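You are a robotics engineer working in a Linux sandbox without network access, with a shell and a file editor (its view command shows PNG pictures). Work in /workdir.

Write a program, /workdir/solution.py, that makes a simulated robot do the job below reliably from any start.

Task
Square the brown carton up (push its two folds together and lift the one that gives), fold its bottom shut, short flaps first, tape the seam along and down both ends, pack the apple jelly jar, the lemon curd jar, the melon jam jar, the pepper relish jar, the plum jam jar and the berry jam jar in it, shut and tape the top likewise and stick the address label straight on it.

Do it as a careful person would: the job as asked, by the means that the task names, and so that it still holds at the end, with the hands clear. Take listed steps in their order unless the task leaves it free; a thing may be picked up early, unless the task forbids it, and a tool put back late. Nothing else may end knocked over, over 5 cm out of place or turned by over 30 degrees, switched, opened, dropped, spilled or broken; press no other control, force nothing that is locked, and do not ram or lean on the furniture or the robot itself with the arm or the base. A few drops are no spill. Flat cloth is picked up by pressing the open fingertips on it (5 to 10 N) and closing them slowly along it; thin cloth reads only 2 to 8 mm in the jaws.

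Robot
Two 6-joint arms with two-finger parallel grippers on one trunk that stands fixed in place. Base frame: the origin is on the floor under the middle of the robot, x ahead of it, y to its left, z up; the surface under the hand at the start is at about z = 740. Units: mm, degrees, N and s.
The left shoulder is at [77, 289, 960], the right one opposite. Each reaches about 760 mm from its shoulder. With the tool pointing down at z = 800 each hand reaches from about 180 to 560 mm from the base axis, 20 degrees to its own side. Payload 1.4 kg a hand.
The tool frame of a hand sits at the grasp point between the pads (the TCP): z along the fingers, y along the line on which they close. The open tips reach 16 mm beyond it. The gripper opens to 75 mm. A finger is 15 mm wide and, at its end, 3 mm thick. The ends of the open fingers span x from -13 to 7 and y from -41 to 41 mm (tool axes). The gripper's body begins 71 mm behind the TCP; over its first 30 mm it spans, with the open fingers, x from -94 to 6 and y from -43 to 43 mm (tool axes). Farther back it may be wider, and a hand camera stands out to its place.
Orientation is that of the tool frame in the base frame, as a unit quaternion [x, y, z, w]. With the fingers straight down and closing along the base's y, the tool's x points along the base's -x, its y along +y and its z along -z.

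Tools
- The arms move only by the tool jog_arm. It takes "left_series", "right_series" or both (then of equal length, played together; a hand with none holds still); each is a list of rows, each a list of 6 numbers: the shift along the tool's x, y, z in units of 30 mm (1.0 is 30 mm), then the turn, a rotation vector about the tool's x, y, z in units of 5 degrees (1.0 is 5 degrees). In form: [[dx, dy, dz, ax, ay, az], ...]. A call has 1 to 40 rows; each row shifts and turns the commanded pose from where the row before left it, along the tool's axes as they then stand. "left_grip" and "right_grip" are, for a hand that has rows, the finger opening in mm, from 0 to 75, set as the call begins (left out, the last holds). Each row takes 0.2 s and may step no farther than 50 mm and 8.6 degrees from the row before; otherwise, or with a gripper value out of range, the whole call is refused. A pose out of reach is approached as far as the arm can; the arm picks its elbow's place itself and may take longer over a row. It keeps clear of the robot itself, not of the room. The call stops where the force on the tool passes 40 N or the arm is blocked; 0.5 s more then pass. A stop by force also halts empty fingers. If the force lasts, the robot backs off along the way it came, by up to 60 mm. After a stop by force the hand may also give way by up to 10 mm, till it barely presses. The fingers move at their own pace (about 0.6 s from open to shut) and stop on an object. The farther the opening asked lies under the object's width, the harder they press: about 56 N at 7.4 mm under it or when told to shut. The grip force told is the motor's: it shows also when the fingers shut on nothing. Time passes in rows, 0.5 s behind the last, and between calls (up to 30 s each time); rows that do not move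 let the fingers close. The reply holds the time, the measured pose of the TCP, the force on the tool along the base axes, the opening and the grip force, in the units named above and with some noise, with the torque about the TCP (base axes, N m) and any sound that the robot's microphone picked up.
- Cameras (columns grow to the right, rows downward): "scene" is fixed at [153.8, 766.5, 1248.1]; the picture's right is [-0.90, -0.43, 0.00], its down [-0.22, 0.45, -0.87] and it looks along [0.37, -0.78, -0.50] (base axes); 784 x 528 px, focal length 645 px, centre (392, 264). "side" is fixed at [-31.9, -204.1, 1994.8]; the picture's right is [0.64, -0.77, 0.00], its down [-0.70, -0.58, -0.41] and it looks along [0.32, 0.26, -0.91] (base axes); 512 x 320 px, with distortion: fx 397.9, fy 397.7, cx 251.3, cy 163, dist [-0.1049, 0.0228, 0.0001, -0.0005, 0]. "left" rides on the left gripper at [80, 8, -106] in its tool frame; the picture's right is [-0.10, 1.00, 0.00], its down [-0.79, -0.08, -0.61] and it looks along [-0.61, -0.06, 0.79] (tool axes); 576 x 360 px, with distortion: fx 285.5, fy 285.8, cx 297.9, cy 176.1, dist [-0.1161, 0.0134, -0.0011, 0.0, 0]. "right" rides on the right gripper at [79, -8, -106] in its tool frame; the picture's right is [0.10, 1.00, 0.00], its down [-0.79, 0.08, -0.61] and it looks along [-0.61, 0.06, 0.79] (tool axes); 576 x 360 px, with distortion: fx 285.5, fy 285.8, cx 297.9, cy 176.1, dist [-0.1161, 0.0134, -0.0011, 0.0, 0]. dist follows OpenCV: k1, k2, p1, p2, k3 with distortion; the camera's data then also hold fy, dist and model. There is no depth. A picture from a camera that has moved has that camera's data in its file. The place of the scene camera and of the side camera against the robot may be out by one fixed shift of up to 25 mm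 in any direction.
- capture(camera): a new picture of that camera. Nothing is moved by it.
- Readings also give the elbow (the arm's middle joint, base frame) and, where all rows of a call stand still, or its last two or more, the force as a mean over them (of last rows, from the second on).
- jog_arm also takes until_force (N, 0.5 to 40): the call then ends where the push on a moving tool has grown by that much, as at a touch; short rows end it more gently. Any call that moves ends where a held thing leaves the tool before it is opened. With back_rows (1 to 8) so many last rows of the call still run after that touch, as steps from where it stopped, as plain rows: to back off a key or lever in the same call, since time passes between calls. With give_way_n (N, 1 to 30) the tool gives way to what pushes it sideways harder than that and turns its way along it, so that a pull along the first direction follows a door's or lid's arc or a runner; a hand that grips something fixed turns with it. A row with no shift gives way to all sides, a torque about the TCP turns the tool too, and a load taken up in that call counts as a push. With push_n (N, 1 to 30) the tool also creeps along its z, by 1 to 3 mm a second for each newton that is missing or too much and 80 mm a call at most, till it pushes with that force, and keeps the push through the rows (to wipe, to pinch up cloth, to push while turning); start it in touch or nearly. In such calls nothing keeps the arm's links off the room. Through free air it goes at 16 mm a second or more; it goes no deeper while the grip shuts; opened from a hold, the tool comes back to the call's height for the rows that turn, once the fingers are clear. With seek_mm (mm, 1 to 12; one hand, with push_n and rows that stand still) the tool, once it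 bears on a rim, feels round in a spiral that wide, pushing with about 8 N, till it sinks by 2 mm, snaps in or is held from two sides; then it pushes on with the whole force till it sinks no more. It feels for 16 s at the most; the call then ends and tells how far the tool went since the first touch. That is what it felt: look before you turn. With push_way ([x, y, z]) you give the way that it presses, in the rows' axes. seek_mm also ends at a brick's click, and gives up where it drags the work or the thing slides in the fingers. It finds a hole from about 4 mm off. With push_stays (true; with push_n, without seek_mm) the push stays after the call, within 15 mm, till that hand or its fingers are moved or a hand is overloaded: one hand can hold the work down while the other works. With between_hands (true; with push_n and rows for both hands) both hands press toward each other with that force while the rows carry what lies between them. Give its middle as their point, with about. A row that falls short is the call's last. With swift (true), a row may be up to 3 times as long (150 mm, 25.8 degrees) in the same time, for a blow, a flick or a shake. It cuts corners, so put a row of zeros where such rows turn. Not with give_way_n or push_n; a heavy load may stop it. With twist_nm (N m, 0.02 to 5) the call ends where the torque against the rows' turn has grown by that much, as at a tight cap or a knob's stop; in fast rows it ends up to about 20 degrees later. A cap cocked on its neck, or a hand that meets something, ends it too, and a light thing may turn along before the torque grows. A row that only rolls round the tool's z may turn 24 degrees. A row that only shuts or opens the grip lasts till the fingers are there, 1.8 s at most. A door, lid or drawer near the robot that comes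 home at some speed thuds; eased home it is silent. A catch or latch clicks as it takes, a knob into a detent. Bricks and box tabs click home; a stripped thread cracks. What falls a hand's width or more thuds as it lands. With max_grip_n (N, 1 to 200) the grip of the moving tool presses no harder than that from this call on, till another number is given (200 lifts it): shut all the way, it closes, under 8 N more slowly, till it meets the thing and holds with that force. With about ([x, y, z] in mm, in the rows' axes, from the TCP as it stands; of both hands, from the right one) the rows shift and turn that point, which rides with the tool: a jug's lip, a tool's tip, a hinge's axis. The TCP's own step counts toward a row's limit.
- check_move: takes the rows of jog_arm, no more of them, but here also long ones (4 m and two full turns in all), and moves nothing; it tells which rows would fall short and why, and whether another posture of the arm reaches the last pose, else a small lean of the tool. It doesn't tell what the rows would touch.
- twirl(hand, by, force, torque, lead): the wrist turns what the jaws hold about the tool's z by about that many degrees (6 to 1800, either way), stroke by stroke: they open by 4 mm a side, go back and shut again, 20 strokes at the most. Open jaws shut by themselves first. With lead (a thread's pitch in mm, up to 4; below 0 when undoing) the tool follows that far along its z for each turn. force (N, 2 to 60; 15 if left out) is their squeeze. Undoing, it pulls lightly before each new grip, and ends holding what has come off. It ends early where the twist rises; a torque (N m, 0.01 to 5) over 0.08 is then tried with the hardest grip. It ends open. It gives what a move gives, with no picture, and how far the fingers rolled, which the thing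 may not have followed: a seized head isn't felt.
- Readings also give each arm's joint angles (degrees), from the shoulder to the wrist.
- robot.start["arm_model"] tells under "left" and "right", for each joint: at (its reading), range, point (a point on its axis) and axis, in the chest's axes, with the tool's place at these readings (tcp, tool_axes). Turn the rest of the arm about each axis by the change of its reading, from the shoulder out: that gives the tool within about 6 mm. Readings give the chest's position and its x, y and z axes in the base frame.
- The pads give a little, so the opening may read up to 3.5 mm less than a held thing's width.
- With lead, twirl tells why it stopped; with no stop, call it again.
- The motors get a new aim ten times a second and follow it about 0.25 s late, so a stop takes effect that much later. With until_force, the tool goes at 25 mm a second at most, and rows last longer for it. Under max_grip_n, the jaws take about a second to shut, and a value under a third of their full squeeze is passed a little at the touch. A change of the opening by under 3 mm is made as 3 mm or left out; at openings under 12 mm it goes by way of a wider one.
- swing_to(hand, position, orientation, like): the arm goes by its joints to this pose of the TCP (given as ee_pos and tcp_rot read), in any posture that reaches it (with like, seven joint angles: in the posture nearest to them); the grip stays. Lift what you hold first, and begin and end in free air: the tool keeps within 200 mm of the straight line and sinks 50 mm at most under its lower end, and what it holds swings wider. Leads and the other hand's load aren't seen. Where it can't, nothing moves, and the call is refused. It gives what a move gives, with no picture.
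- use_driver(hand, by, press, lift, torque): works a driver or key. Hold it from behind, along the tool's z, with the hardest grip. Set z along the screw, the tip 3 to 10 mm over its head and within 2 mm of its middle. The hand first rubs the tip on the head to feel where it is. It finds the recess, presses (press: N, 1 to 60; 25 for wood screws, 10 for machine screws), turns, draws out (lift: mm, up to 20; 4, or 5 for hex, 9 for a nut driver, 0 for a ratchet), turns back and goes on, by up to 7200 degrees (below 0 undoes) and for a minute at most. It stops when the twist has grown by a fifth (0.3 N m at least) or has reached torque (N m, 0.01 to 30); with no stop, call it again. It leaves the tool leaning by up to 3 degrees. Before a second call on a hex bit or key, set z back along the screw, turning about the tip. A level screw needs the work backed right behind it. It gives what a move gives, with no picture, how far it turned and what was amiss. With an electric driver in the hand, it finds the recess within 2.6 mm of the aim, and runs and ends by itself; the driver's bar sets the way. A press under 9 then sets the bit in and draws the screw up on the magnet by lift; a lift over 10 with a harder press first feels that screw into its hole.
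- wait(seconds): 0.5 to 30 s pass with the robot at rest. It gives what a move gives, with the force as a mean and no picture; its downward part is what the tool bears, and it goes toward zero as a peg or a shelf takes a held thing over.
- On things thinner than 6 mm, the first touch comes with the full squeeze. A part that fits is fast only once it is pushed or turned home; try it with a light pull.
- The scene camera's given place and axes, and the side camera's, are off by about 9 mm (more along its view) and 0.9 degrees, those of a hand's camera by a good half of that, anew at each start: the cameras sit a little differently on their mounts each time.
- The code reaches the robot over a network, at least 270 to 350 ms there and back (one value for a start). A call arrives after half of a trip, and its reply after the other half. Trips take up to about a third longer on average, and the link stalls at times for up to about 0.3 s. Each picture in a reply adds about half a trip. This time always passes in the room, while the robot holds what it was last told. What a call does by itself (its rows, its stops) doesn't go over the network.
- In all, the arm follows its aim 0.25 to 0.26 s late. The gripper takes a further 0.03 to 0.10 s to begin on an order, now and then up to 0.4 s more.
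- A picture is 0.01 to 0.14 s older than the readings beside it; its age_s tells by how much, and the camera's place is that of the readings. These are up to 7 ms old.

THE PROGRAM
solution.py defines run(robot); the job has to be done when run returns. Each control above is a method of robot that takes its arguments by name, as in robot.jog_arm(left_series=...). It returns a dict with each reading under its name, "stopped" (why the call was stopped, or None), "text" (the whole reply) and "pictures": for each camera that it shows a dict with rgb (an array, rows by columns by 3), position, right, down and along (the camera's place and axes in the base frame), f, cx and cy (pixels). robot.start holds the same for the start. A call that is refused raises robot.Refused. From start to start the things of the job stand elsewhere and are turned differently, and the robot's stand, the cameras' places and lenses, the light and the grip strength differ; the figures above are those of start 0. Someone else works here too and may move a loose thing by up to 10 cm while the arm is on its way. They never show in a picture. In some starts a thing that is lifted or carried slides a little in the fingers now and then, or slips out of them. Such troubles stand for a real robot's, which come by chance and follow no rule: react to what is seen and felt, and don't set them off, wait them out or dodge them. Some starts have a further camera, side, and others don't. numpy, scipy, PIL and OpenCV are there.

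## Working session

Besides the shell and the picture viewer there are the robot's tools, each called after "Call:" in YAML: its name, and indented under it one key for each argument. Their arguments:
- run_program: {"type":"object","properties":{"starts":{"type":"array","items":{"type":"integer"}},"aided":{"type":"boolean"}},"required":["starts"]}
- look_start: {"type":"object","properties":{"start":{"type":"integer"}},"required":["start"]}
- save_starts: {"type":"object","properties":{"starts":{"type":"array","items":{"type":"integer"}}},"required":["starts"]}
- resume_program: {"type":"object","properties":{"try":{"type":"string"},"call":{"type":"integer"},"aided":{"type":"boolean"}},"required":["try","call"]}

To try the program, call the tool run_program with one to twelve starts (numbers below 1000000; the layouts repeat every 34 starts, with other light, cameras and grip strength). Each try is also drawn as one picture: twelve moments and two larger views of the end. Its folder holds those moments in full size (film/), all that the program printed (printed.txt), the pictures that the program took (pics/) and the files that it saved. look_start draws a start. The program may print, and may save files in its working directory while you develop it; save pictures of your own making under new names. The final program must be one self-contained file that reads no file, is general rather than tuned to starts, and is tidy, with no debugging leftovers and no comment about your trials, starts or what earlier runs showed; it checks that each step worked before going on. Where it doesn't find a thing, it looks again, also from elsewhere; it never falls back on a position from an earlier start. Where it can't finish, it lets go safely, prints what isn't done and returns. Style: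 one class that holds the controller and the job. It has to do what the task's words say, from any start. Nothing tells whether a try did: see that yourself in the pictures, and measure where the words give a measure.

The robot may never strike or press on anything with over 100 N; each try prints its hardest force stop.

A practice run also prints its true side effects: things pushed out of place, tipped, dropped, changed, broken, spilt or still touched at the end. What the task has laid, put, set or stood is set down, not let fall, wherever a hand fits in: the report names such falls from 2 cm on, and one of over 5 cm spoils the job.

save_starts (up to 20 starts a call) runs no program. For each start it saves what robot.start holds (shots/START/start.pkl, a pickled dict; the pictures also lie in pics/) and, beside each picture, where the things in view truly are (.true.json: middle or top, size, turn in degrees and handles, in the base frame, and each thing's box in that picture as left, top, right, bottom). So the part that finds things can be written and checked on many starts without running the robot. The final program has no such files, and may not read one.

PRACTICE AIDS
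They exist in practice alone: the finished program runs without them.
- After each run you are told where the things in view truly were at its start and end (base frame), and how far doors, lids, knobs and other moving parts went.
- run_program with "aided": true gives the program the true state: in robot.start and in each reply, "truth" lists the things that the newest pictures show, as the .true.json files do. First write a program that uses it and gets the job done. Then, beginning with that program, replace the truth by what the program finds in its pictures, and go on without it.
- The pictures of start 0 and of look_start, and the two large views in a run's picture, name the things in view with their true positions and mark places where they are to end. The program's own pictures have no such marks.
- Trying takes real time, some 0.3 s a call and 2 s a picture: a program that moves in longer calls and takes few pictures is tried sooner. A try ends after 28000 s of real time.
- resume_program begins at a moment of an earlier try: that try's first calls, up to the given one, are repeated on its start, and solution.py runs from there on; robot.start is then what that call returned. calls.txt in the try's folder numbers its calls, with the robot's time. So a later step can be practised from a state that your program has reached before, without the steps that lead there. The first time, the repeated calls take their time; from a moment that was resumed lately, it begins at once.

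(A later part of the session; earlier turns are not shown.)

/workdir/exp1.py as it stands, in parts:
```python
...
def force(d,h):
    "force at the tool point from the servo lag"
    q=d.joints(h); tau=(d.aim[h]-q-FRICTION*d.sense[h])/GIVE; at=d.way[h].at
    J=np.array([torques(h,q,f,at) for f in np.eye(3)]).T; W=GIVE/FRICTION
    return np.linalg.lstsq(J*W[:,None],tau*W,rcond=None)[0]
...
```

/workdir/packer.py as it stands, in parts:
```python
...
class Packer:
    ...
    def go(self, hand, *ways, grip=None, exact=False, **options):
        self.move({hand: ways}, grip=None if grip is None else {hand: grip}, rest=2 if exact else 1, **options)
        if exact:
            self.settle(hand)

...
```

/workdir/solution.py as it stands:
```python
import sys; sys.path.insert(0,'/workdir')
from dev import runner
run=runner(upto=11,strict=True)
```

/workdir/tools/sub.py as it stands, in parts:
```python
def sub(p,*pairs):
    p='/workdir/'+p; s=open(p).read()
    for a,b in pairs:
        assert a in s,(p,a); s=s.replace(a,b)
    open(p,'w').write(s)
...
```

```bash
cd /workdir; cat src/70_shutting.py src/75_turning.py src/80_job.py
```

```text
    # ------------------------------------------------------------ folding the flaps

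    def nip(self, hand, way):
        self.travel(hand, backed(way, 45), grip=36, exact=True)
        self.go(hand, way, step=8)
        self.take(hand, "carton's flap", 2.6)

    def fold_short_flap(self, flap):
        """One hand holds the front flap; the other pushes the carton square and the short flap well in."""
        hand, holder = HANDS[flap], HANDS[1 - flap]
        self.track("right")
        self.park(hand)
        self.nip(holder, nip_front(holder, self.carton))
        goal = sheared(self.work_spot(self.carton.lower[0]), self.carton.corner)._replace(upper=self.carton.upper)
        if np.linalg.norm(goal.centre - self.carton.centre) > 20 or abs(heading(self.carton)) > 3:
            self.tow(holder, goal)
        square = sheared(self.carton, 90)

        def pushing(corner, fold, push=0, sideways=0, off=0):
            carton = sheared(square, corner)
            return on_flap(carton, flap, fold, np.interp(corner, (45, 90), (45, 70)), np.interp(fold, (0, 90), (45, 22)),
                           along=5, off=off, push=push, extra=-walls(carton)[flap][1] * sideways)
        first = min(self.carton.corner, 90)
        self.travel(hand, pushing(first, 0, off=30), grip=0, exact=True)
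        stages = [(first, 0, 1), (max(first, 75), 7, 3), (max(first, 86), 10, 3), (90, 20, 4), (90, 35, 4), (90, 50, 4, 0.5),
                  (90, 70, 4, 1), (90, 85, 4, 2), (90, 100, 4, 2), (90, 112, 4, 1), (90, 124, 4)]
        self.go(hand, *(pushing(*stage) for stage in stages), step=6)
        reached = np.linalg.norm(self.miss(hand)) < 22
        self.go(hand, *(pushing(90, fold) for fold in (110, 90, 70, 50, 30)), pushing(90, 20, off=30), step=8)
        self.release(holder, 36)
        self.go(holder, backed(self.way[holder], 50))
        self.carton = folded(square, flap, 66) if reached else self.carton
        self.require(reached, "a short flap does not go down")

    def fold_back_flap(self):
        """The right hand holds both short flaps down while the left one turns the back flap over them."""
        self.park("left")
        self.track("right")
        carton = self.carton
        holding = [on_flap(carton, LEFT, fold, 72, 64, 30, 15, off, push)
                   for fold, off, push in ((45, 25, 0), (60, 0, 0), (80, 0, 3), (90, 0, 5))]
        self.travel("left", holding[0], grip=0, exact=True)
        self.go("left", *holding[1:], step=6)
        self.travel("right", on_short_flaps(carton, 80, 18), grip=75)
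        self.go("right", on_short_flaps(carton, 50, 15), exact=True)
        self.go("right", *(on_short_flaps(carton, *stage) for stage in ((24, 9, 1), (13, 4, 2.5), (3, 0, 4))), step=5)
        self.carton = carton._replace(upper=vec(90, 90, 0, 0))
        self.go("left", self.shifted("left", (0, 10, 15)), self.shifted("left", (0, 70, 45)), step=10)
        self.nip("left", nip_back(carton, 0))
        self.go("left", *(nip_back(carton, fold) for fold in range(10, 61, 10)), step=6)
        self.go("right", on_short_flaps(carton, 20), on_short_flaps(carton, 80, 30), on_short_flaps(carton, 100, 150))
        self.go("left", nip_back(carton, 50), nip_back(carton, 38))
        self.release("left", 30)
        self.go("left", backed(nip_back(carton, 38), 45))
        self.carton = carton._replace(upper=vec(80, 80, 0, 35))

    def fold_front_flap(self):
        """The left hand holds the back flap flat till the front flap is over the short ones, too."""
        self.park("left")
        self.track("right")
        self.travel("left", on_flap(self.carton, BACK, 33, 60, 50, 58, -15, 22), grip=0, exact=True)
        self.go("left", *(on_flap(self.carton, BACK, fold, 60, 50, 58, -15, -1, push, -Z * down)
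                          for fold, push, down in ((33, 0, 2), (45, 4, 2), (60, 4, 2), (75, 4, 2), (90, 4, 4))), step=6)
        self.carton = self.carton._replace(upper=vec(90, 90, 0, 90))
        self.track("right")
        carton, n = self.carton, self.carton.axes[:, 1]
        hold = on_flap(carton, BACK, 90, 70, 22, 55, -35, -1, 7)
        self.go("left", hold, step=6)

        def pushing(fold, push=0, off=-1):
            return on_flap(carton, FRONT, fold, 60, np.interp(fold, (30, 90), (50, 28)), np.interp(fold, (60, 90), (64, 58)),
                           22, off, push)
        self.travel("right", pushing(0, off=22), grip=0, exact=True)
        ways = [pushing(fold, min(6, fold / 3)) for fold in (0, 8, 18, 30, 48, 62)]
        self.move({"right": ways, "left": [hold._replace(force=-9 * Z - 0.7 * n * (way.force @ n)) for way in ways]}, step=6)
        self.go("left", on_flap(carton, BACK, 70, 70, 22, 60, -40, push=2), on_flap(carton, BACK, 45, 70, 22, 64, -50), step=6)
        self.go("left", self.shifted("left", (0, 90, 40)))
        self.go("right", pushing(78, 7), pushing(92, 9), step=6)
        self.go("right", pushing(70, 2), pushing(45), pushing(40, off=25), step=6)
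        self.carton = carton._replace(upper=vec(85, 85, 50, 50))

    # ------------------------------------------------------------ taping

    def take_gun(self, grasp):
        self.approach("left", "gun", lambda gun: raised(on_gun(gun, grasp), 75), 75)
        way = on_gun(self.places["gun"], grasp)
        self.go("left", raised(way, 45), way, step=10, exact=True)
        self.take("left", "gun", 21.8, 3.8, grasp.R.T @ (vec(20, 0, GUN_MIDDLE) - grasp.p),
                  moved(GUN_BALLS, -grasp.R.T @ grasp.p, grasp.R.T))
        self.go("left", raised(way, 20), step=8)

    def put_gun(self, gun, grasp):
        way = on_gun(gun, grasp)
        self.travel("left", raised(way, 20), exact=True)
        self.set_down("left", way, 75)
        self.places["gun"] = gun
        self.go("left", raised(way, 75))

    def ready_gun(self):
        """Lay the gun so that the left hand can take it the way it is used, away from the carton."""
        self.park("right")
        self.seek("left", "gun")
        if self.gun_home is None:
            self.gun_home = self.places["gun"]
        room, edge = self.room("left", 75, ["gun", "table"]), self.places["table edge"][0]
        hub = vec(*self.gun_home[:2], 0) + rz(self.gun_home[2]) @ HUB
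        beside = np.vstack([moved(hand_balls("left", 50), *clasp("left", vec(390, -20, 815), 0, roll, 30)[:2]) for roll in (-30, 60)])

        def merit(gun):
            ways = [raised(on_gun(gun, grasp), up) for grasp in (GUN_CARRY, GUN_USE) for up in (0, 75)]
            blocks = placed_blocks(KINDS["gun"].solid, vec(*gun[:2], 0), rz(gun[2]))
            return min(room(*ways), self.room_for(blocks, ["gun"]), 12) + min(block_gap(beside, stacked(blocks)), CLEAR) / 10
        guns = [vec(*(vec(x, y, 0) - rz(yaw) @ HUB)[:2], yaw) for x, y, yaw in
                product(np.arange(edge + 70, 580, 30), hub[1] - np.arange(0, 100, 30), range(-100, -19, 10))]
        gun = max(guns, key=lambda gun: merit(gun) - np.linalg.norm(gun - self.gun_home) / 200)
        self.take_gun(GUN_CARRY)
        self.put_gun(gun, GUN_CARRY)

    def return_gun(self):
        self.take_gun(GUN_CARRY)
        self.put_gun(self.gun_home, GUN_CARRY)
        self.seek("left", "gun")
        off = self.places["gun"] - self.gun_home
        self.require(np.linalg.norm(off[:2]) < 25 and abs(wrap(off[2])) < 12, "the gun is not back in its place")

    def roll_on_top(self, start, end):
        """Press the roller on the seam and draw it along."""
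        carton = self.carton
        sunk = self.feel({"left": rolling(carton, start, ON_TOP, 18, -3 * Z)})["left"]
        self.require(abs(sunk) < 15, "the gun did not come down on the seam")
        self.go("left", *(rolling(carton, along, ON_TOP - sunk, 18, -5.5 * Z) for along in (start, end)), step=6)
        self.go("left", rolling(carton, end - 4, ON_TOP - sunk + 2, 18))

    def roll_on_end(self, hand, heights, slope, hold):
        """Press the roller on the end wall at that hand's side and draw it along, while the right hand holds the carton."""
        carton, side = self.carton, SIDE[hand]
        for up, push in ((heights[0], 1.5), (heights[0], 4.5), (heights[1], 4.5), (heights[1], 0)):
            way = rolling(carton, -side * ON_END, up, slope, X * side * push)
            self.move({"left": [way], "right": [hold._replace(force=hold.force - way.force / 2)]}, step=3.5)

    def tack(self):
        """The right hand presses the long flaps shut, and a short strip of tape keeps them so."""
        self.park("right")
        if self.holding != "gun":
            self.take_gun(GUN_USE)
        self.travel("left", rolling(self.carton, -220, 110, 15))
        self.track("right")
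        carton = self.carton
        self.travel("right", on_long_flaps(carton, 62), grip=75, exact=True)
        self.go("right", *(on_long_flaps(carton, *stage) for stage in ((40, 1), (28, 4), (15, 7), (5, 9), (0, 11))), step=5)
        self.require(abs(self.miss("right")[2]) < 12, "the long flaps do not go down")
        self.carton = carton._replace(upper=np.full(4, 90.0))
        self.go("left", rolling(carton, -150, 105, 18), rolling(carton, -20, 88, 18), exact=True)
        self.roll_on_top(-20, -88)
        self.go("left", rolling(carton, -110, 80, 18), rolling(carton, -240, 90, 15), step=8)
        self.go("right", on_long_flaps(carton, 0), on_long_flaps(carton, 62), step=8)

    def tape(self):
        """One strip up the right end, along the seam and down the left end."""
        self.track("right")
        carton = self.carton
        self.travel("right", on_front_edge(carton, 25), grip=0, exact=True)
        sunk = self.feel({"right": on_front_edge(carton, 0, -3 * Z)})["right"]
        self.require(abs(sunk) < 12, "the hand did not come down on the carton")
        hold = on_front_edge(carton, -sunk, -9 * Z)
        self.go("right", hold)
        self.go("left", *(rolling(carton, *stage) for stage in ((-150, 100, 15, NONE, 15), (0, 95, 15, NONE, 15), (142, 88, 20),
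                                                                (142, 55, 12), (136, 8, 10))), exact=True)
        self.roll_on_end("right", (8, 42), 10, hold)
        self.go("left", rolling(carton, 128, 74, 14), rolling(carton, 100, 74, 18), step=5)
        self.roll_on_top(97, -88)
        self.go("left", rolling(carton, -105, 75, 25), rolling(carton, -130, 70, 40), rolling(carton, -132, 38, 50), step=5)
        self.roll_on_end("left", (36, 8), 50, hold)
        self.go("left", rolling(carton, -230, 30, 30), rolling(carton, -260, 110, 15), step=10)
        self.go("right", on_front_edge(carton, 0), on_front_edge(carton, 60), step=8)
        self.park("right")
        self.put_gun(self.places["gun"], GUN_USE)

    # ------------------------------------------------------------ turning and shifting the carton

    def clasps(self, grip_point, goal, roll):
        """The carton, lifted by a point of its ends and tipped a quarter turn away from the robot
        onto a place, step by step; with each step the pivot, the azimuth and the hands' roll."""
        carton, steps = self.carton, []
        for t, up in [(0, 0), *((t, 12) for t in np.linspace(0, 1, 11)), (1, -3)]:
            left = max(0, 1 - 2 * t)
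            axes = rz(heading(carton) * left) @ ry(90 * t) @ rz(-heading(carton)) @ carton.axes
            pivot = within(carton, *grip_point) * left + vec(*goal, 0) * (1 - left)
            between = resting(carton._replace(centre=pivot - axes @ grip_point, axes=axes))
            steps.append((between, within(between, *grip_point) + Z * up, heading(carton) * left, roll - 90 * t))
        return steps

    def quarter_turn(self, grip_point):
        """Tip the carton between both hands."""
        rooms = {hand: self.room(hand, 50, ["carton", "table"]) for hand in HANDS}
        wanted, edge = self.work_spot(90).centre[:2], self.places["table edge"][0]

        def merit(goal, steps):
            hands = min(rooms[hand](*(clasp(hand, *steps[k][1:], off) for k, off in ((0, 25), (4, 0), (8, 0), (-1, 25))))
                        for hand in HANDS)
            space = min(self.room_for(carton_blocks(carton), ["carton"]) for carton, *_ in steps[3::3])
            return min(hands, 15) + 3 * min(hands, 2) + 2 * min(space, steps[-1][0].centre[0] - edge - 45, 12) \
                - np.linalg.norm(goal - wanted) / 8
        self.shift(vec(np.clip(self.carton.centre[0], wanted[0] - 30, wanted[0] + 40), -5), 28)
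        plans = [(goal, self.clasps(grip_point, goal, roll))
                 for goal, roll in product(vec(*product(range(340, 461, 20), (-20, 0, 20))), (46, 54, 62))]
        steps = max(plans, key=lambda plan: merit(*plan))[1]
        for hand in HANDS:
            self.travel(hand, clasp(hand, *steps[0][1:], 25), grip=50)
        self.settle(*HANDS)
        self.move({hand: [clasp(hand, *steps[0][1:], 5), clasp(hand, *steps[0][1:], 1, 8)] for hand in HANDS}, step=4)
        self.move({hand: [clasp(hand, *step[1:], 1, 8) for step in steps[1:]] for hand in HANDS}, step=8, swing=3)
        self.carton = steps[-1][0]
        self.move({hand: [clasp(hand, *steps[-1][1:], off) for off in (4, 25)] for hand in HANDS}, step=8)

    def tip_over(self):
        self.quarter_turn(vec(0, -15, 0))

    def set_upright(self):
        self.quarter_turn(vec(0, 0, -22))
        self.carton = upright(*self.carton.centre[:2], lower=90)

    def tow(self, hand, goal):
        """Draw the carton by the front flap, which the hand holds, till it stands like another."""
        way = nip_front(hand, goal)
        pull = unit(way.p - self.way[hand].p + 0.1 * Z) * (1, 1, 0) * self.weight() / 4
        self.go(hand, raised(self.way[hand], 3), raised(way, 3)._replace(force=pull), way, step=8, exact=True)
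        self.carton = goal

    def weight(self):
        return 1.5 + JAR_WEIGHT * len(self.packed)

    def shift(self, goal, slack):
        """Look at the squared carton, and bring it to a place unless it is near enough."""
        for _ in range(4):
            self.park("left")
            self.track("right")
            carton = self.carton
            off = vec(*(goal - carton.centre[:2]), -heading(carton))
            if np.linalg.norm(off[:2]) < slack and abs(off[2]) < 6:
                return
            if carton.axes[2, 2] > 0.9 and carton.upper[FRONT] < 20:
                hand = HANDS[int(carton.centre[1] < 0)]
                self.park(OTHER[hand])
                self.nip(hand, nip_front(hand, carton))
                self.tow(hand, changed(carton, np.r_[off, np.zeros(5)]))
                self.release(hand, 36)
                self.go(hand, backed(self.way[hand], 50))
            else:
                start = vec(*carton.centre[:2], heading(carton))
                top = carton.centre[2] + np.abs(carton.axes[2]) @ (0, SHORT / 2 + CARD, LONG_HINGE + 2)
                reached = self.slide("carton", stepped([start, start + off]), top, 160, self.weight())
                self.carton = changed(carton, np.r_[reached - start, np.zeros(5)])
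        raise self.Failed("the carton does not go to its place")

    # ------------------------------------------------------------ the label

    def label_ways(self, label):
        """The way to pinch the label's free end, and to peel it off."""
        edge = vec(*label[:2], LABEL_HEIGHT - 9) - rz(label[2]) @ X * LABEL_SIZE[0] / 2
        return [level_hand(edge + rz(label[2]) @ vec(forth, 0, up), label[2]) for forth, up in
                ((-45, 60), (-30, 0), (14, 0), (14, 12), (5, 20), (-20, 30), (-40, 50), (-50, 90), (-50, 130))]

    def make_room_for_label(self):
        self.park("left")
        self.seek("right", "label")
        hand = np.vstack([self.arm("right", self.reach("right", way)[0], hand_balls("right", 44))
                          for way in self.label_ways(self.places["label"])])
        spots = [upright(x, y, 0, 90, 90) for x, y in product(range(350, 441, 15), range(-20, 201, 20))] + [self.carton]
        goal = max(spots, key=lambda carton: min(
            block_gap(hand, stacked(carton_blocks(carton))), self.room_for(carton_blocks(carton), ["carton"]),
            carton.centre[0] - self.places["table edge"][0] - 40) - np.linalg.norm(carton.centre - self.carton.centre) / 50)
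        self.shift(goal.centre[:2], 14)

    def stick_label(self):
        """Lay the label along the back flap; the left hand presses it down while the right one slides out."""
        carton = self.carton
        self.approach("right", "label", lambda label: self.label_ways(label)[0], 44)
        _, before, pinch, *peel = self.label_ways(self.places["label"])
        self.go("right", before, exact=True)
        self.go("right", pinch, step=6)
        self.take("right", "address label", 0.35, balls=[0, 0, 60, 45])
        self.go("right", *peel, step=5)

        def laying(along, up):
            return level_hand(within(carton, along, 32, LONG_HINGE + 2 + up), heading(carton) + 90)

        def pressing(along, up, push=0):
            R = aimed(heading(carton) - 70, 20, Y)
            return place(within(carton, along, 32, LONG_HINGE + 2 + up), R, -Z * push)
        self.travel("right", laying(20, 100), exact=True)
        self.go("right", laying(20, 70), exact=True)
        self.go("right", laying(20, 58), laying(26, 45), laying(34, 25), laying(37, 8), step=5)
        self.carried["right"] = np.zeros((0, 4))
        self.travel("left", pressing(-40, 30), grip=0, exact=True)
        self.go("left", pressing(-40, 0, 4), pressing(-40, 0, 8), step=5)
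        self.go("left", pressing(-40, 15), pressing(-8, 25), pressing(-8, 0, 4), pressing(-8, 0, 9), step=5)
        self.release("right", 10)
        self.go("right", *(laying(*stage) for stage in ((50, 10), (65, 10), (80, 12), (100, 20), (130, 40))), step=4)
        self.go("left", pressing(-8, 25), pressing(38, 25), pressing(38, 0, 4), pressing(38, 0, 8), step=5)
        self.go("left", pressing(38, 25), pressing(-60, 70), step=8)

    # ------------------------------------------------------------ the job

    def steps(self):
        def shutting(end):
            return [(f"fold the {end}'s right flap", lambda: self.fold_short_flap(RIGHT)),
                    (f"fold the {end}'s left flap", lambda: self.fold_short_flap(LEFT)),
                    (f"fold the {end}'s back flap", self.fold_back_flap),
                    (f"fold the {end}'s front flap", self.fold_front_flap),
                    (f"tack the {end}", self.tack),
                    (f"tape the {end}", self.tape)]
        return [("find the things", self.survey),
                ("move the jars aside", self.clear_table),
                ("square the carton up", self.square_up),
                ("stand the carton up", self.stand_up),
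                ("lay the tape gun ready", self.ready_gun),
                *shutting("bottom"),
                ("tip the carton over", self.tip_over),
                ("set the carton upright", self.set_upright),
                ("pack the jars", self.pack),
                *shutting("top"),
                ("put the tape gun back", self.return_gun),
                ("make room for the label", self.make_room_for_label),
                ("stick the label on", self.stick_label),
                ("draw the hands back", lambda: self.park(*HANDS))]

    def withdraw(self):
        """Put down or let go of what is held, and take both hands away."""
        if self.holding in ("gun", *JAR_HUES):
            hand, way, width = self.taken
            self.rest(hand)
            if abs(self.opening(hand) - width) < 4:
                self.travel(hand, raised(way, 20), exact=True)
                self.set_down(hand, way, ABOUT_JAR)
            else:
                self.places[self.holding] = vec(*self.point(hand, self.load[hand][1])[:2], self.places[self.holding][2])
        for hand in HANDS:
            self.release(hand, min(self.opening(hand) + 30, 75))
            self.go(hand, over(self.way[hand], 0.7))
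        self.park(*HANDS)

    def work(self):
        """Do the steps in turn, each with a few tries; tell what is left if one cannot be done."""
        steps, troubles = self.steps(), []
        while steps and len(troubles) < 3:
            try:
                if troubles:
                    self.withdraw()
                steps[0][1]()
                steps, troubles = steps[1:], []
            except (self.Failed, self.robot.Refused) as trouble:
                self.note("TROUBLE", steps[0][0], trouble)
                troubles.append(trouble)
        if steps:
            print(f"Stopped: {troubles[-1]}. Not done: " + "; ".join(text for text, _ in steps) + ".")
            with suppress(self.Failed, self.robot.Refused):
                self.withdraw()


def run(robot):
    Packer(robot).work()
```

```bash
cd /workdir; cat dev.py tools/go.sh build.sh tools/sub.py; ls runs/085_start0 runs/085_start0/film
```

```text
"""Development harness: logs, compares with the truth (aided runs), saves states and views."""
import sys,glob,pickle,os,time,traceback; sys.path.insert(0,'/workdir')
from packer import *
import packer
np.set_printoptions(precision=1,suppress=True,linewidth=220)
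LOG=None
def log(*a):
    global LOG
    if LOG is None: LOG=open('log.txt','w')
    print(*[round(float(x),2) if isinstance(x,(float,np.floating)) else x for x in a],file=LOG,flush=True)
def parts(th,fl):
    e,n,a=np.eye(3); s=cos(th)*e+sin(th)*n; si=sin(th)*e-cos(th)*n
    W={'front':(105*e,n,89,51.5),'back':(105*e+150*s,-n,89,51.5),'left':(75*s,si,85,47.5),'right':(210*e+75*s,-si,85,47.5)}
    o={}
    for k,(c,inn,far,h) in W.items():
        o['brown carton'+('' if k=='front' else f' {k} wall')]=c
        for end,sg in(('bottom',1),('top',-1)):
            nm=f'brown carton {k} {end} flap'; f=fl.get(nm,0); o[nm]=c+sg*a*(h+(far-h)*cos(f))+inn*(far-h)*sin(f)
    return o
def tube(F):
    """centre, frame (e,n,a), corner from fresh truth"""
    th=[t['now'] if 'back' not in k else 180-t['now'] for k,t in F.items() if k.endswith(' wall')]
    if not th: return None
    th=np.mean(th); P=parts(th,{k:t['now'] for k,t in F.items() if 'flap' in k}); ks=[k for k in P if k in F]
    if len(ks)<3: return None
    A=np.array([P[k] for k in ks]); B=np.array([F[k]['centre'] for k in ks],float)
    R=Rotation.align_vectors(B-B.mean(0),A-A.mean(0))[0].as_matrix(); o=B.mean(0)-R@A.mean(0)
    return o+R@vec(105+75*cos(th),75*sin(th),0),R,th
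def true_places(T):
    P={k:vec(*T[k+' jar']['centre'][:2],0) for k in JAR_HUES if k+' jar' in T}
    if 'red tape gun' in T: P['gun']=vec(*T['red tape gun']['centre'][:2],T['red tape gun']['yaw'])
    if 'address label' in T: P['label']=vec(*T['address label']['centre'][:2],wrap(T['address label']['yaw']+90))
    if 'brown carton' in T:
        c=T['brown carton']; P['flat']=np.r_[np.array(c['centre'][:2])+rz(c['yaw'])[:2,0]*75,wrap(c['yaw']+90)]
    return P
class Counter:
    def __init__(s,robot): s.r=robot; s.n=0; s.T={}; s.F={}; s.moved=True
    def __getattr__(s,k):
        f=getattr(s.r,k)
        if k in('start','Refused'): return f
        def g(*a,**kw):
            s.n+=1; r=f(*a,**kw)
            if k!='capture': s.moved=True
            else:
                if s.moved: s.F={}
                s.moved=False
                for t in r.get('truth') or []: s.T[t['name']]=s.F[t['name']]=t
            ex=[l for l in r['text'].split('\n') if l and not l.startswith(('clock','left_','right_','chest','left joints','right joints','stops so far','stopped in'))] if k!='capture' else []
            if ex or r.get('stopped'): log('   !!',s.n,(r.get('stopped') or '')[:120],ex)
            return r
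        return g
class Stop(Exception): pass
class Dev(Packer):
    verbose=False; upto=None; strict=False; gauge=NONE; index=0
    def __init__(s,robot,state=None,**options):
        robot=Counter(robot)
        if robot.start['clock']>5:
            def off(f):
                r=pickle.load(open(f,'rb'))['reading']
                return abs(r['clock']-robot.start['clock'])+sum(np.abs(np.subtract(r[h+'_ee_pos'],robot.start[h+'_ee_pos'])).sum() for h in HANDS)
            n=os.getcwd().split('_start')[1]
            f=min([f for f in glob.glob(f'/workdir/runs/*_start{n}/*.state') if int(f.split('/')[3][:3])>82],key=off); log('resumed',f,off(f)); state=f[14:-6]
        if state:
            s.__dict__.update(pickle.load(open('/workdir/runs/'+state+'.state','rb'))); robot.n=s.calls; robot.T=s.T; s.robot=robot
        else: super().__init__(robot)
        s.options=options; s.seen=[]
    def note(s,*w):
        log('  ',s.robot.n,*w)
        if w[0]=='TROUBLE':
            log('     at',[f'{f.name}:{f.lineno}' for f in traceback.extract_tb(w[2].__traceback__) if f.filename.endswith('packer.py')][1:])
            s.tell('trouble')
            if s.options.get('strict'): raise Stop()
    def ours(s,p):
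        "a true place in the program's frame"
        return rz(s.gauge[2])@(vec(*p[:2],0)-(450,0,0))+(450+s.gauge[0],s.gauge[1],0)+Z*p[2]
    def true_carton(s):
        t=tube(s.robot.F)
        if not t: return None
        c,R,th=t; return s.ours(c),rz(s.gauge[2])@R,th,{''.join(w[0] for w in k[13:].split())[:2]:round(t['now']) for k,t in sorted(s.robot.F.items()) if 'flap' in k}
    def tell(s,tag,capture=True):
        if capture: s.robot.capture(camera='scene')
        t=s.true_carton()
        if t:
            c,R,th,fl=t; tilt=np.degrees(np.arccos(min(1,np.abs(R[2]).max())))
            log('   T',tag,c,f'yaw {atan(R[0,0],-R[1,0]):.1f} tilt {tilt:.0f} corner {th:.0f}',*[f'{k}={v}' for k,v in fl.items()])
    def survey(s):
        super().survey(); P=true_places(s.robot.T); ks=[k for k in P if k in s.places]
        def res(g): s.gauge=g; return np.concatenate([(s.ours(P[k])-s.places[k])[:2] for k in ks])
        if ks:
            s.gauge=least_squares(res,NONE,loss='soft_l1').x
            log('gauge',s.gauge,*[f'{k[:3]}{s.off(k,P[k])}' for k in ks])
        log({k:v for k,v in s.places.items() if k not in JAR_HUES})
    def off(s,k,p):
        d=s.places[k]-s.ours(p); return np.r_[d[:2],0 if k in JAR_HUES else wrap(d[2]-s.gauge[2])]
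    def look(s,*c):
        v=super().look(*c); s.seen=(s.seen+v)[-6:]; return v
    def locate(s,name,views,reach):
        before=s.places[name]; ok=super().locate(name,views,reach); P=true_places(s.robot.F)
        log('  ',s.robot.n,'locate',name,reach,ok,s.places[name],'moved',s.places[name]-before,'err',s.off(name,P[name]) if name in P else None)
        return ok
    def find(s,name,views,*a,**k):
        ok=super().find(name,views,*a,**k); return ok
    def track(s,hand,*others):
        s.seen=[]; guess=(s.carton,*others)
        try: super().track(hand,*others)
        finally:
            c=s.carton; log('   E',s.robot.n,'track',c.centre,f'yaw {heading(c):.1f} corner {c.corner:.0f}',c.upper); s.tell('track',False)
            pickle.dump(dict(views=[v._replace(tones={}) for v in s.seen],guess=guess,result=c,truth=s.true_carton()),open(f'track{s.robot.n:03d}.pkl','wb'))
    def feel(s,ways,tries=2):
        d=super().feel(ways,tries); log('  ',s.robot.n,'feel',{h:round(float(x),1) for h,x in d.items()}); return d
    def take(s,hand,name,*a,**k):
        try: super().take(hand,name,*a,**k)
        finally: log('  ',s.robot.n,'take',hand,name,s.opening(hand),'miss',s.miss(hand))
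    def play(s,aims,*a,**k):
        super().play(aims,*a,**k)
        if s.options.get('verbose'):
            where=[f'{f.name}:{f.lineno}' for f in traceback.extract_stack()[::-1] if f.filename.endswith('packer.py') and f.name not in('move','go','play','feel','settle','travel','rest','grip')][:1]
            log('      ',s.robot.n,*where,*[f'{h[0]} {s.point(h,s.way[h].at)} miss {s.miss(h)} op {s.opening(h)}' for h in aims])
            if s.options['verbose']>1 and any(s.way[h].force.any() or s.holding for h in aims): s.tell('')
    def mark(s,name):
        s.reading=s.robot.wait(seconds=0.5); s.calls=s.robot.n; s.T=s.robot.T; s.reading={k:v for k,v in s.reading.items() if k not in('pictures','truth')}
        pickle.dump({k:v for k,v in s.__dict__.items() if k not in('robot','seen','options')},open(name+'.state','wb')); log('MARK',name,'call',s.calls,'t',s.reading['clock'])
    def steps(s):
        def wrapped(k,text,step):
            def f():
                if k>=s.options.get('upto',99): raise Stop()
                log('==',k,text); t=time.process_time(); step(); s.tell('end'); s.index=k+1; log('   cpu',time.process_time()-t); s.mark(str(k+1))
            return text,f
        return [wrapped(k,*st) for k,st in enumerate(super().steps())][s.index:]
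def runner(state=None,cls=None,**options):
    def run(robot):
        try: (cls or Dev)(robot,state,**options).work()
        except Stop: pass
        except Exception: log(traceback.format_exc()); print('CRASH')
    return run
#!/bin/bash
# go.sh 'runner arguments'
cd /workdir; ./build.sh; python -c "import packer" || exit 1
printf "import sys; sys.path.insert(0,'/workdir')\nfrom dev import runner\nrun=runner($1)\n" > solution.py
#!/bin/bash
cd /workdir; cat src/*.py > packer.py
def sub(p,*pairs):
    p='/workdir/'+p; s=open(p).read()
    for a,b in pairs:
        assert a in s,(p,a); s=s.replace(a,b)
    open(p,'w').write(s)
def cut(p,a,b,new):
    "replace from the start of a up to the start of b (None: end of file)"
    p='/workdir/'+p; s=open(p).read(); i=s.index(a); j=s.index(b,i+1) if b else len(s); open(p,'w').write(s[:i]+new+s[j:])
runs/085_start0:
4.state
5.state
calls.txt
film
film.png
log.txt
pics
printed.txt
solution.py
track242.pkl
track283.pkl

runs/085_start0/film:
00_0s.png
01_45s.png
02_72s.png
03_122s.png
04_155s.png
05_267s.png
06_333s.png
07_463s.png
08_581s.png
09_747s.png
10_773s.png
11_786s.png
```

```bash
cd /workdir; cat src/50_seeing.py; sed -n 225,262p runs/085_start0/calls.txt | cut -c1-150
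```

```text
    # ------------------------------------------------------------ seeing

    def view_of(self, camera, picture):
        """A picture as a view; a hand's camera is placed by the arm's joints."""
        rgb, f, centre = rectified(picture, self.gains[camera])
        p, R = camera_pose(picture)
        arms = np.vstack([self.arm_now(hand) for hand in HANDS])
        if camera in HANDS:
            seat, seat_axes = self.seat[camera]
            state = self.links(camera, inverse(camera, p - R @ seat_axes.T @ seat, R @ seat_axes.T)[0])
        else:
            state = (p, R)
        view = self.located(View(camera, rgb, p, R, f, centre, arms, state, {}), self.error)
        if camera in HANDS:
            own = moved(self.balls(camera), *true_pose(camera, state, self.error[camera]))
            arms = np.vstack([own, self.arm_now(OTHER[camera])])
        return view._replace(arms=arms[np.linalg.norm(arms[:, :3] - view.p, axis=1) > arms[:, 3] + 32])

    def located(self, view, error):
        """A view with its camera where the errors put it."""
        if view.camera in HANDS:
            (p, R), (seat, seat_axes) = true_pose(view.camera, view.state, error[view.camera]), self.seat[view.camera]
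            mount = error[view.camera][MOUNT]
            return view._replace(p=p + R @ (seat + mount[:3]), R=R @ turn(mount[3:]) @ seat_axes)
        (p, R), off = view.state, error[view.camera]
        return view._replace(p=p + off[:3], R=turn(off[3:]) @ R)

    def look(self, *cameras):
        return [self.view_of(c, self.robot.capture(camera=c)["pictures"][c]) for c in cameras]

    def viewpoints(self, hand, target, distances):
        """Free way points from which a hand's camera sees a target past the fingers, with their postures."""
        seat, seat_axes = self.seat[hand]
        sight, clearance = seat_axes @ unit(vec(0, -0.2, 1)), self.clearance(hand)
        for azimuth, tilt, roll, distance in product(range(-180, 180, 20), (0.01, 15, 30, 45), range(-180, 180, 30), distances):
            R = lean(azimuth, tilt, roll)
            way = Way(target - R @ (seat + sight * distance), R)
            if (R @ sight)[2] < -0.65:
                q, margin = self.reach(hand, way)
                if margin > 8 and clearance(q) > CLEAR:
                    yield way, q

    def park(self, *hands):
        for hand in hands:
            self.travel(hand, self.parking[hand])

    def choose_parking(self, scene):
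        """Places for idle hands from which they hide little of the table from the scene camera."""
        spots = vec(*product(range(300, 601, 50), range(-200, 301, 50), (760, 860)))
        for hand in HANDS:
            ways = [Way(shoulder(hand) + rz(azimuth * SIDE[hand]) @ vec(out, 0, up), lean(azimuth * SIDE[hand], tilt))
                    for azimuth in (10, 30, 50, 75) for out, up, tilt in ((260, 30, 0), (300, 110, 25), (320, 220, 55))]
            seen = [visible(scene._replace(arms=self.arm(hand, self.reach(hand, way)[0], self.balls(hand))), spots).mean()
                    for way in ways]
            self.parking[hand] = ways[np.argmax(seen + np.linspace(0.05, 0, len(ways)))]

    def tour(self, hand, target, count):
        """Pictures of a target from postures that differ as much as may be."""
        ways, postures = zip(*self.viewpoints(hand, target, (290, 360, 440)))
        postures = np.array(postures) * (1.5, 1.5, 1.5, 1, 1, 0.5)
        chosen = [np.linalg.norm(postures - postures.mean(0), axis=1).argmin()]
        while len(chosen) < count:
            chosen.append(np.linalg.norm(postures[:, None] - postures[chosen], axis=2).min(1).argmax())
        views, last = [], chosen[0]
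        while chosen:
            last = chosen.pop(np.linalg.norm(postures[chosen] - postures[last], axis=1).argmin())
            self.travel(hand, ways[last], grip=75)
            self.rest(hand)
            views += self.look(hand)
        self.park(hand)
        return views

    def inspect(self, hand, target, distance=330, rank=0):
        """A picture of a target, from above if that can be had; rank picks other viewpoints."""
        now = self.posture(hand)
        sight = self.seat[hand][1][:, 2]
        ways = sorted(self.viewpoints(hand, target, (distance, 1.25 * distance, 1.6 * distance)), key=lambda w:
                      np.linalg.norm(w[1] - now) / 2 + 150 * (w[0].R @ sight)[2] + np.linalg.norm(w[0].p - target) / 3)
        if not ways:
            return []
        self.travel(hand, ways[rank * 7 % len(ways)][0])
        self.rest(hand)
        return self.look(hand)

    # ------------------------------------------------------------ finding things

    def candidates(self, name, views, near, reach, step, turns=(0,), count=1):
        """The likeliest places (x, y, yaw) of a thing around a place, each with its score."""
        shape, tone, _ = KINDS[name]
        found = peaks(*search(views, tone, placed(shape, *near),
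                              vec(*near[:2], TABLE + 40), reach, step, turns), count)
        return [(near + change, score) for change, score in found]

    def refined(self, name, views, rough):
        """A thing's place fitted to its edges, and the share of them that was found."""
        shape, tone, _ = KINDS[name]
        points = placed(shape, *rough).points
        views = sorted(views, key=lambda v: -visible(v, points).mean() * unit(v.p - points[0])[2] / np.linalg.norm(v.p - points[0]))
        return fit(views[:6], tone, lambda v: placed(shape, *v), rough,
                   (10, 10, 0 if name in JAR_HUES else 5), (6, 4, 3), slack=1.5)

    def find(self, name, views, near, reach, turns=(0,), step=6, least=0.3):
        """Look for a thing in pictures and note its place; False if it is not there."""
        for rough, score in self.candidates(name, views, near, reach, step, turns):
            where, share = self.refined(name, views, rough)
            self.note(name, score, share)
            if score > least and share > least / 1.5:
                self.places[name] = slits_to_the_left(views, where) if name == "flat" else where
                return True
        return False

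    def find_jars(self, views, near, reach):
        """Look for jars, told apart by their lids, and note their places; gives the names of those seen."""
        seen = {}
        for rough, score in self.candidates("apple jelly", views, vec(*near[:2], 0), reach, 4, count=9):
            where, share = self.refined("apple jelly", views, rough)
            lid = colours_at(views, circle(vec(*where[:2], JAR_TOP), 20.5).points)
            self.note('jar', score, share)
            if score > 0.25 and share > 0.3 and len(lid):
                hue, saturation, _ = cv2.cvtColor(np.float32(lid[None] / 255), cv2.COLOR_RGB2HSV)[0].T
                votes = {name: np.mean((abs(wrap(hue - own)) < 14) & (saturation > 0.15)) for name, own in JAR_HUES.items()}
                name = max(votes, key=votes.get)
                if votes[name] > 0.5:
                    seen.setdefault(name, where)
        self.places.update(seen)
        return set(seen)

    # ------------------------------------------------------------ calibrating

    def flat_edges(self, view):
        """The flat carton's edges in a picture whose camera may be some degrees out."""
        tone, rough = lit_card_tone, self.places["flat"]
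        start = [*self.candidates("flat", [view], rough, 70, 10, np.arange(-15, 16, 3)), (rough, 0)][0][0]

        def model(v):
            return posed(FLAT_OUTLINE._replace(points=FLAT_OUTLINE.points - Z * TABLE),
                         vec(v[0], v[1], TABLE + v[3]), turn((v[4], v[5], 0)) @ rz(v[2]))
        values, share = fit([view], tone, model, np.r_[start, NONE], (25, 25, 4, 15, 3, 3), (16, 10, 6, 4, 3), 0)
        return [(view, {"flat": snap(view, tone, model(values), 3)})] if share > 0.5 else []

    def edges_in(self, views, names, reach):
        """For each view the edges near where these things are expected."""
        shapes = {name: placed(KINDS[name].shape, *self.places[name]) for name in names}
        return [(view, {name: snap(self.located(view, self.error), KINDS[name].tone, shapes[name], reach)
                        for name in names}) for view in views]

    def bundle(self, sightings, tips):
        """Fit the errors of arms and cameras, and the things' places, to the edges and fingertips seen."""
        names = list(sightings[0][1])
        start = {**self.error, **{name: self.places[name] for name in names}}
        ends = np.cumsum([len(part) for part in start.values()])[:-1]

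        def misses(values):
            trial = dict(zip(start, np.split(values, ends)))
            points = {name: KINDS[name].shape.points @ rz(trial[name][2]).T + (*trial[name][:2], 0) for name in names}
            out = []
            for view, edges in sightings:
                view = self.located(view, trial)
                out += [misfit(view, points[name], edges[name]) / 3 for name in names]
            for hand, (view, pixels) in tips.items():
                p, R = true_pose(hand, view.state, trial[hand])
                out += [(project(self.located(view, trial), p + FINGERS[:, 0, 1] @ R.T) - pixels).ravel() / 3] * 20
            return np.concatenate(out)
        values = np.concatenate(list(start.values()))
        mean = np.concatenate([part * (name in names) for name, part in start.items()])
        spread = np.concatenate([ARM_SPREAD, ARM_SPREAD, SCENE_SPREAD] + [(90, 90, 20 * (name not in JAR_HUES)) for name in names])
        for scale in (1.5, 0.5, 0.25):
            values = adjust(misses, values, mean, spread, scale, rounds=1)
        for name, part in zip(start, np.split(values, ends)):
            (self.places if name in names else self.error)[name] = part
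        self.way = {hand: Way(*self.pose(hand)) for hand in HANDS}
        return np.mean(np.abs(misses(values)) < 0.5)

    def calibrate(self, views, rough):
        """Find the arms' errors and the flat carton from the hands' pictures of it; gives the fingertips' pixels."""
        found = self.candidates("flat", views[::2], rough, 120, 20, np.arange(-90, 90, 7.5))
        self.require(found, "the flat carton is not to be seen")
        self.places["flat"] = found[0][0]
        tips = {}
        for hand in HANDS:
            own = [view for view in views if view.camera == hand]
            expected = project(own[0]._replace(p=self.seat[hand][0], R=self.seat[hand][1]), FINGERS)
            tips[hand] = own[0], np.array([edges[0, 1] + finger_shift(own, edges) for edges in expected])
        sightings = sum((self.flat_edges(view) for view in views), [])
        self.require(len(sightings) > len(views) / 2, "the flat carton's edges are not clear")
        self.bundle(sightings, tips)
        self.places["flat"] = slits_to_the_left([self.located(view, self.error) for view in views], self.places["flat"])
        self.require(self.bundle(self.edges_in(views, ["flat"], 6), tips) > 0.7, "the pictures of the carton disagree")
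        return tips

    def align_scene(self, scene, names):
        """Shift the scene camera so that it sees things about where the hands found them."""
        scene = self.located(scene, self.error)
        results = [search([scene], KINDS[name].tone, placed(KINDS[name].shape, *self.places[name]),
                          vec(*self.places[name][:2], TABLE), 72, 6) for name in names]
        total = sum(ndimage.maximum_filter(score, (1, 3, 3)) + score for score, _ in results)
        self.error["scene"][:2] -= results[0][1].reshape(-1, 3)[total.argmax(), :2]

    def tours(self):
        """Both hands' pictures of the flat carton, taken while it lay still."""
        for _ in range(3):
            before = self.look("scene")[0]
            found = self.candidates("flat", [before], vec(450, 130, 0), (220, 240), 20, np.arange(-90, 90, 7.5))
            self.require(found, "the flat carton is not to be seen")
            rough = found[0][0]
            views = [view for hand in HANDS for view in self.tour(hand, vec(rough[0], rough[1] + 30 * SIDE[hand] - 30, TABLE), 9)]
            after = self.look("scene")[0]
            spots = vec(*product(range(-240, 241, 4), range(-240, 241, 4), [TABLE + 10])) + (*rough[:2], 0)
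            pixels = project(after, spots[visible(after, spots)])
            if np.mean(abs(tone_at(after, lit_card_tone, pixels) - tone_at(before, lit_card_tone, pixels)) > 0.6) < 0.012:
                return views, after, rough
        raise self.Failed("the carton does not lie still")

    def survey(self):
        """Calibrate arms and cameras and find everything on the table."""
        self.choose_parking(self.view_of("scene", self.robot.start["pictures"]["scene"]))
        self.park(*HANDS)
        views, scene, rough = self.tours()
        tips = self.calibrate(views, rough)
        views = [self.located(view, self.error) for view in views]
        turns = np.arange(-40, 41, 8)
        for rank in range(4):
            for hand, targets in (("right", ((340, -170), (600, -140))), ("left", ((640, 40), (490, 420)))):
                views += sum((self.inspect(hand, vec(*target, TABLE + 40), rank=rank) for target in targets), [])
                self.park(hand)
            self.find("table edge", views, vec(270, 0, 0), (150, 0), least=0.1)
            self.find("leaflet", views, vec(770, 130, 0), (180, 200), turns[2:-2], 14)
            self.find("gun", views, vec(520, 430, 0), (220, 200), turns, 12)
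            self.find("label", views, vec(640, -150, 0), (200, 180), turns, 8)
            self.find_jars(views, (500, -50), 340)
            missing = [name for name in KINDS if name not in self.places]
            if not missing:
                break
        self.require(not missing, "not found: " + ", ".join(missing))
        names = ["flat", "gun", "label", *JAR_HUES]
        self.align_scene(scene, names)
        for reach in (7, 3):
            self.bundle(self.edges_in(views + [scene], names, reach), tips)
        del self.places["clutter"]
225 621.2 s jog_arm
226 622.7 s jog_arm
227 624.2 s jog_arm
228 626.1 s jog_arm
229 627.6 s jog_arm
230 629.5 s jog_arm
231 632.0 s jog_arm
232 636.2 s jog_arm
233 643.1 s jog_arm
234 652.4 s jog_arm
235 655.7 s jog_arm
236 656.0 s capture
237 657.6 s wait
238 661.6 s jog_arm
239 666.0 s jog_arm
240 667.2 s jog_arm
241 667.7 s capture
242 668.4 s capture
243 683.4 s jog_arm
244 689.9 s jog_arm
245 691.4 s jog_arm
246 692.8 s jog_arm
247 695.2 s jog_arm
248 697.1 s jog_arm
249 703.3 s jog_arm
250 705.0 s jog_arm
251 706.9 s jog_arm
252 708.8 s jog_arm
253 709.1 s capture
254 710.7 s wait
255 715.9 s jog_arm
256 721.1 s jog_arm
257 722.4 s jog_arm
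258 722.8 s capture
259 733.9 s jog_arm
260 735.4 s jog_arm
261 735.9 s capture
262 739.3 s jog_arm
```

```bash
cd /workdir; grep -n "" runs/036_start0/solution.py | sed -n 1,200p | cut -c1-240
```

```text
1:import sys; sys.path.insert(0,'/workdir')
2:from exp1 import *
3:N0=43
4:@safe
5:def run(robot):
6:    d=fresh(robot); d.robot.n=N0+3; d.see('dragged')
7:    c=d.T['brown carton']['centre']; opencarton(d,c[0],c[1]+105)
8:    d.swing({R:place([330,-280,950],DOWN),L:place([330,380,950],DOWN)})
9:    d.see('lying',('scene','side')); o,F,th=tube(d.T); log(o,th); d.mark('lying'); h=R
10:    e,n,a=F.T; beta=30; droop=15
11:    P=o+150*(cos(th)*e+sin(th)*n)+75*e+a*(126-22)
12:    O=turn(-e*droop)@turn(Z*beta)@frame(-a,n*1.0)
13:    if O[:,0]@e<0: O=O@rz(180)
14:    at=vec(-3,0,8); log(P,margin(h,[place(P+a*50,O,at=at),place(P,O,at=at)]))
15:    d.swing({h:place(P+a*60+Z*70+e*40,O,at=at)},grip={h:40}); d.go(h,place(P+a*45,O,at=at),exact=True); d.go(h,place(P,O,at=at),step=8); d.see('around',('scene','right'))
16:    log(d.grip(h,0)); d.see('pinched'); d.holding=h
17:    P1=vec(460,20,740+251-22)
18:    for t in (.2,.4,.6,.8,1):
19:        d.go(h,place(P*(1-t)+P1*t+Z*(60*sin(180*t)+10*t),turn(-e*(90-droop)*t)@O,at=at),step=12); d.see(t)
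20:    d.go(h,d.shifted(h,[0,0,-14]),step=5); d.see('down'); d.holding=None
21:    d.grip(h,30); d.go(h,d.shifted(h,-50*d.way[h].R[:,2])); d.see('standing',('scene','side')); log(*tube(d.T)); d.mark('standing')
```

```bash
cd /workdir; python - <<'E'
import sys; sys.path.insert(0,'tools')
from sub import *
sub('dev.py',("    def mark(s,name):","""    def go(s,hand,*ways,**k):
        if s.options.get('split') and len(ways)>1 and (s.holding or any(w.force.any() for w in ways)):
            for w in ways[:-1]: super().go(hand,w,**{**k,'exact':False})
            ways=ways[-1:]
        super().go(hand,*ways,**k)
    def mark(s,name):"""))
E
tools/go.sh "upto=4,strict=True,verbose=2,split=True"
```

```text
(no output)
```

Call:
resume_program:
  try: "084_start0"
  call: 237
  aided: true

```text
start 0: the program ran to its end; ended at 721 s after 27 calls; force stops 0; side effects: none; picture: runs/087_start0/film.png
truly, at the start (base frame, mm): brown carton middle [380.0, 230.0, 742.0], turned -90.0 degrees; apple jelly jar middle [265.0, -85.0, 761.0], turned -99.0 degrees; brown carton inside top [335.0, 230.0, 818.0], turned -90.0 degrees; lemon curd jar middle [234.0, -181.0, 761.0], turned -174.0 degrees; melon jam jar middle [347.0, -85.0, 761.0], turned -81.0 degrees; pepper relish jar middle [356.0, -225.0, 761.0], turned -9.0 degrees; plum jam jar middle [450.0, -66.0, 761.0], turned -143.0 degrees; berry jam jar middle [552.0, 11.0, 761.0], turned 52.0 degrees; address label middle [550.0, -160.0, 815.0], turned -90.0 degrees; brown carton back bottom flap middle [291.0, 80.0, 751.0], turned to 0.0 degrees (shut 90.0, open 0.0); brown carton back wall middle [380.0, 80.0, 751.0], turned to 178.0 degrees (shut 90.0, open 0.0); brown carton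 right bottom flap middle [295.0, 50.0, 744.0], turned to -0.0 degrees (shut 90.0, open 0.0); brown carton right wall middle [380.0, 50.0, 744.0], turned to 2.0 degrees (shut 90.0, open 0.0); brown carton front bottom flap middle [291.0, 230.0, 742.0], turned to 0.0 degrees (shut 90.0, open 0.0); brown carton back top flap middle [469.0, 80.0, 751.0], turned to 0.0 degrees (shut 90.0, open 0.0); brown carton left bottom flap middle [295.0, 260.0, 748.0], turned to 0.0 degrees (shut 90.0, open 0.0)
truly, at the end (base frame, mm): brown carton middle [393.0, 46.0, 742.0], turned -57.0 degrees; apple jelly jar middle [366.0, -499.0, 761.0], turned 151.0 degrees; brown carton inside top [355.0, 22.0, 818.0], turned -57.0 degrees; lemon curd jar middle [443.0, -419.0, 761.0], turned 96.0 degrees; melon jam jar middle [363.0, -413.0, 761.0], turned -131.0 degrees; pepper relish jar middle [286.0, -572.0, 761.0], turned -38.0 degrees; plum jam jar middle [279.0, -496.0, 761.0], turned 86.0 degrees; berry jam jar middle [281.0, -402.0, 761.0], turned 62.0 degrees; address label middle [550.0, -160.0, 815.0], turned -90.0 degrees; brown carton back bottom flap middle [381.0, -93.0, 863.0], turned to -24.0 degrees (shut 90.0, open 0.0); brown carton back wall middle [453.0, -46.0, 847.0], turned to 137.4 degrees (shut 90.0, open 0.0); brown carton right bottom flap middle [410.0, -136.0, 793.0], turned to 0.0 degrees (shut 90.0, open 0.0); brown carton right wall middle [481.0, -89.0, 793.0], turned to 42.6 degrees (shut 90.0, open 0.0); brown carton back top flap middle [527.0, 2.0, 847.0], turned to -0.4 degrees (shut 90.0, open 0.0); brown carton right top flap middle [552.0, -42.0, 793.0], turned to 0.9 degrees (shut 90.0, open 0.0); label feeder middle [576.0, -160.0, 777.0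], turned -90.0 degrees
truly, parts that move: brown carton back bottom flap turns from 90 (shut) to 0 (open) degrees: 0 at the start, -52.4 to 0.3 on the way, -24 at the end; brown carton back wall turns from 90 (shut) to 0 (open) degrees: 178 at the start, 135.2 to 178 on the way, 137.4 at the end; brown carton right bottom flap turns from 90 (shut) to 0 (open) degrees: -0 at the start, -0 to -0 on the way, 0 at the end; brown carton right wall turns from 90 (shut) to 0 (open) degrees: 2 at the start, 2 to 44.8 on the way, 42.6 at the end; brown carton front bottom flap turns from 90 (shut) to 0 (open) degrees: 0 at the start, 0 to 0 on the way, -0 at the end; brown carton back top flap turns from 90 (shut) to 0 (open) degrees: 0 at the start, -9 to 0 on the way, -0.4 at the end; brown carton left bottom flap turns from 90 (shut) to 0 (open) degrees: 0 at the start, 0 to 0.4 on the way, 0.4 at the end; brown carton left wall turns from 90 (shut) to 0 (open) degrees: 42.4 at the start, 27.3 to 44.8 on the way, 27.3 at the end
```

```bash
cd /workdir; cat runs/087_start0/log.txt | cut -c1-260 | tail -60; ls runs/087_start0/pics
```

```text
resumed /workdir/runs/084_start0/3.state 0.6
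== 3 stand the carton up
       238 park:1181 l [ 390.9  361.  1181.9] miss [1.2 2.9 8.6] op 0.0
       239 inspect:1217 r [452.   14.6 963.9] miss [-1.  -1.4 -1.3] op 0.0
       240 inspect:1218 r [452.   14.9 964.3] miss [-1.  -1.1 -0.9] op 0.0
   242 carton 36 0.81
   E 242 track [479.3  92.7 794.7] yaw 1.0 corner 43 [1.7 6.7 4.  1.5]
   T track [480.4  93.1 795.1] yaw 1.2 tilt 0 corner 42 bb=0 bt=0 lb=0 rb=0
       244 stand_up:1663 r [341.2  43.5 856.4] miss [ 3.2  0.9 -1.1] op 39.9
       245 stand_up:1663 r [339.5  40.  855.6] miss [ 1.5 -2.6 -2. ] op 39.9
       246 stand_up:1663 r [339.6  45.1 858.5] miss [1.6 2.5 0.9] op 39.9
       247 stand_up:1664 r [375.6  67.3 848. ] miss [0.3 1.6 0.6] op 39.9
       248 take:1435 r [377.6  67.3 849.8] miss [2.3 1.6 2.4] op 2.6
   248 take right carton 2.6 miss [2.3 1.6 2.4]
       249 stand_up:1666 r [388.5  37.8 914.4] miss [2.6 5.4 5. ] op 2.6
   T  [466.2  68.6 828.4] yaw 0.1 tilt 23 corner 34 bb=-5 fb=0 lb=0 rb=0
       251 stand_up:1666 r [399.3  13.2 967.9] miss [ 2.7 14.  10. ] op 2.6
   T  [448.4  38.1 857.7] yaw 2.1 tilt 35 corner 45 bb=-7 fb=0 lb=0 rb=0
       253 stand_up:1666 r [ 416.1  -12.4 1004.3] miss [ 9.  21.6 19.6] op 2.6
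   T  [444.2  18.7 886.4] yaw 3.5 tilt 44 corner 44 bb=-11 fb=0 lb=0 rb=0
       255 stand_up:1666 r [ 434.7  -33.3 1019.2] miss [16.9 34.  29.6] op 2.6
   T  [449.7  12.  906.8] yaw 6.6 tilt 39 corner 34 bb=-15 fb=0 lb=0 rb=0
       257 stand_up:1666 r [ 439.1  -55.8 1018.9] miss [10.7 44.7 37.9] op 2.6
   T  [443.1   2.4 909.5] yaw 7.9 tilt 43 corner 27 bb=-34 fb=0 lb=0 rb=0
       259 stand_up:1667 r [426.  -64.6 990.3] miss [-2.4 35.9 23.3] op 2.6
   T  [444.   -8.3 884.8] yaw 7.3 tilt 34 corner 27 bb=-52 bt=-9 fb=0 lb=0 rb=0
       261 release:1442 r [433.4 -95.4 970.6] miss [5.  5.1 3.6] op 29.7
       262 stand_up:1670 r [ 421.6 -123.5 1012. ] miss [-0.8  2.  -1.9] op 29.7
   T end [419.8   1.2 794.2] yaw 33.3 tilt 0 corner 43 bb=-24 bt=0 rb=0 rt=1
   cpu 9.95
MARK 4 call 264 t 721.2
285_right.json
285_right.png
286_scene.json
286_scene.png
294_scene.json
294_scene.png
296_scene.json
296_scene.png
298_scene.json
298_scene.png
300_scene.json
300_scene.png
302_scene.json
302_scene.png
304_scene.json
304_scene.png
307_scene.json
307_scene.png
```

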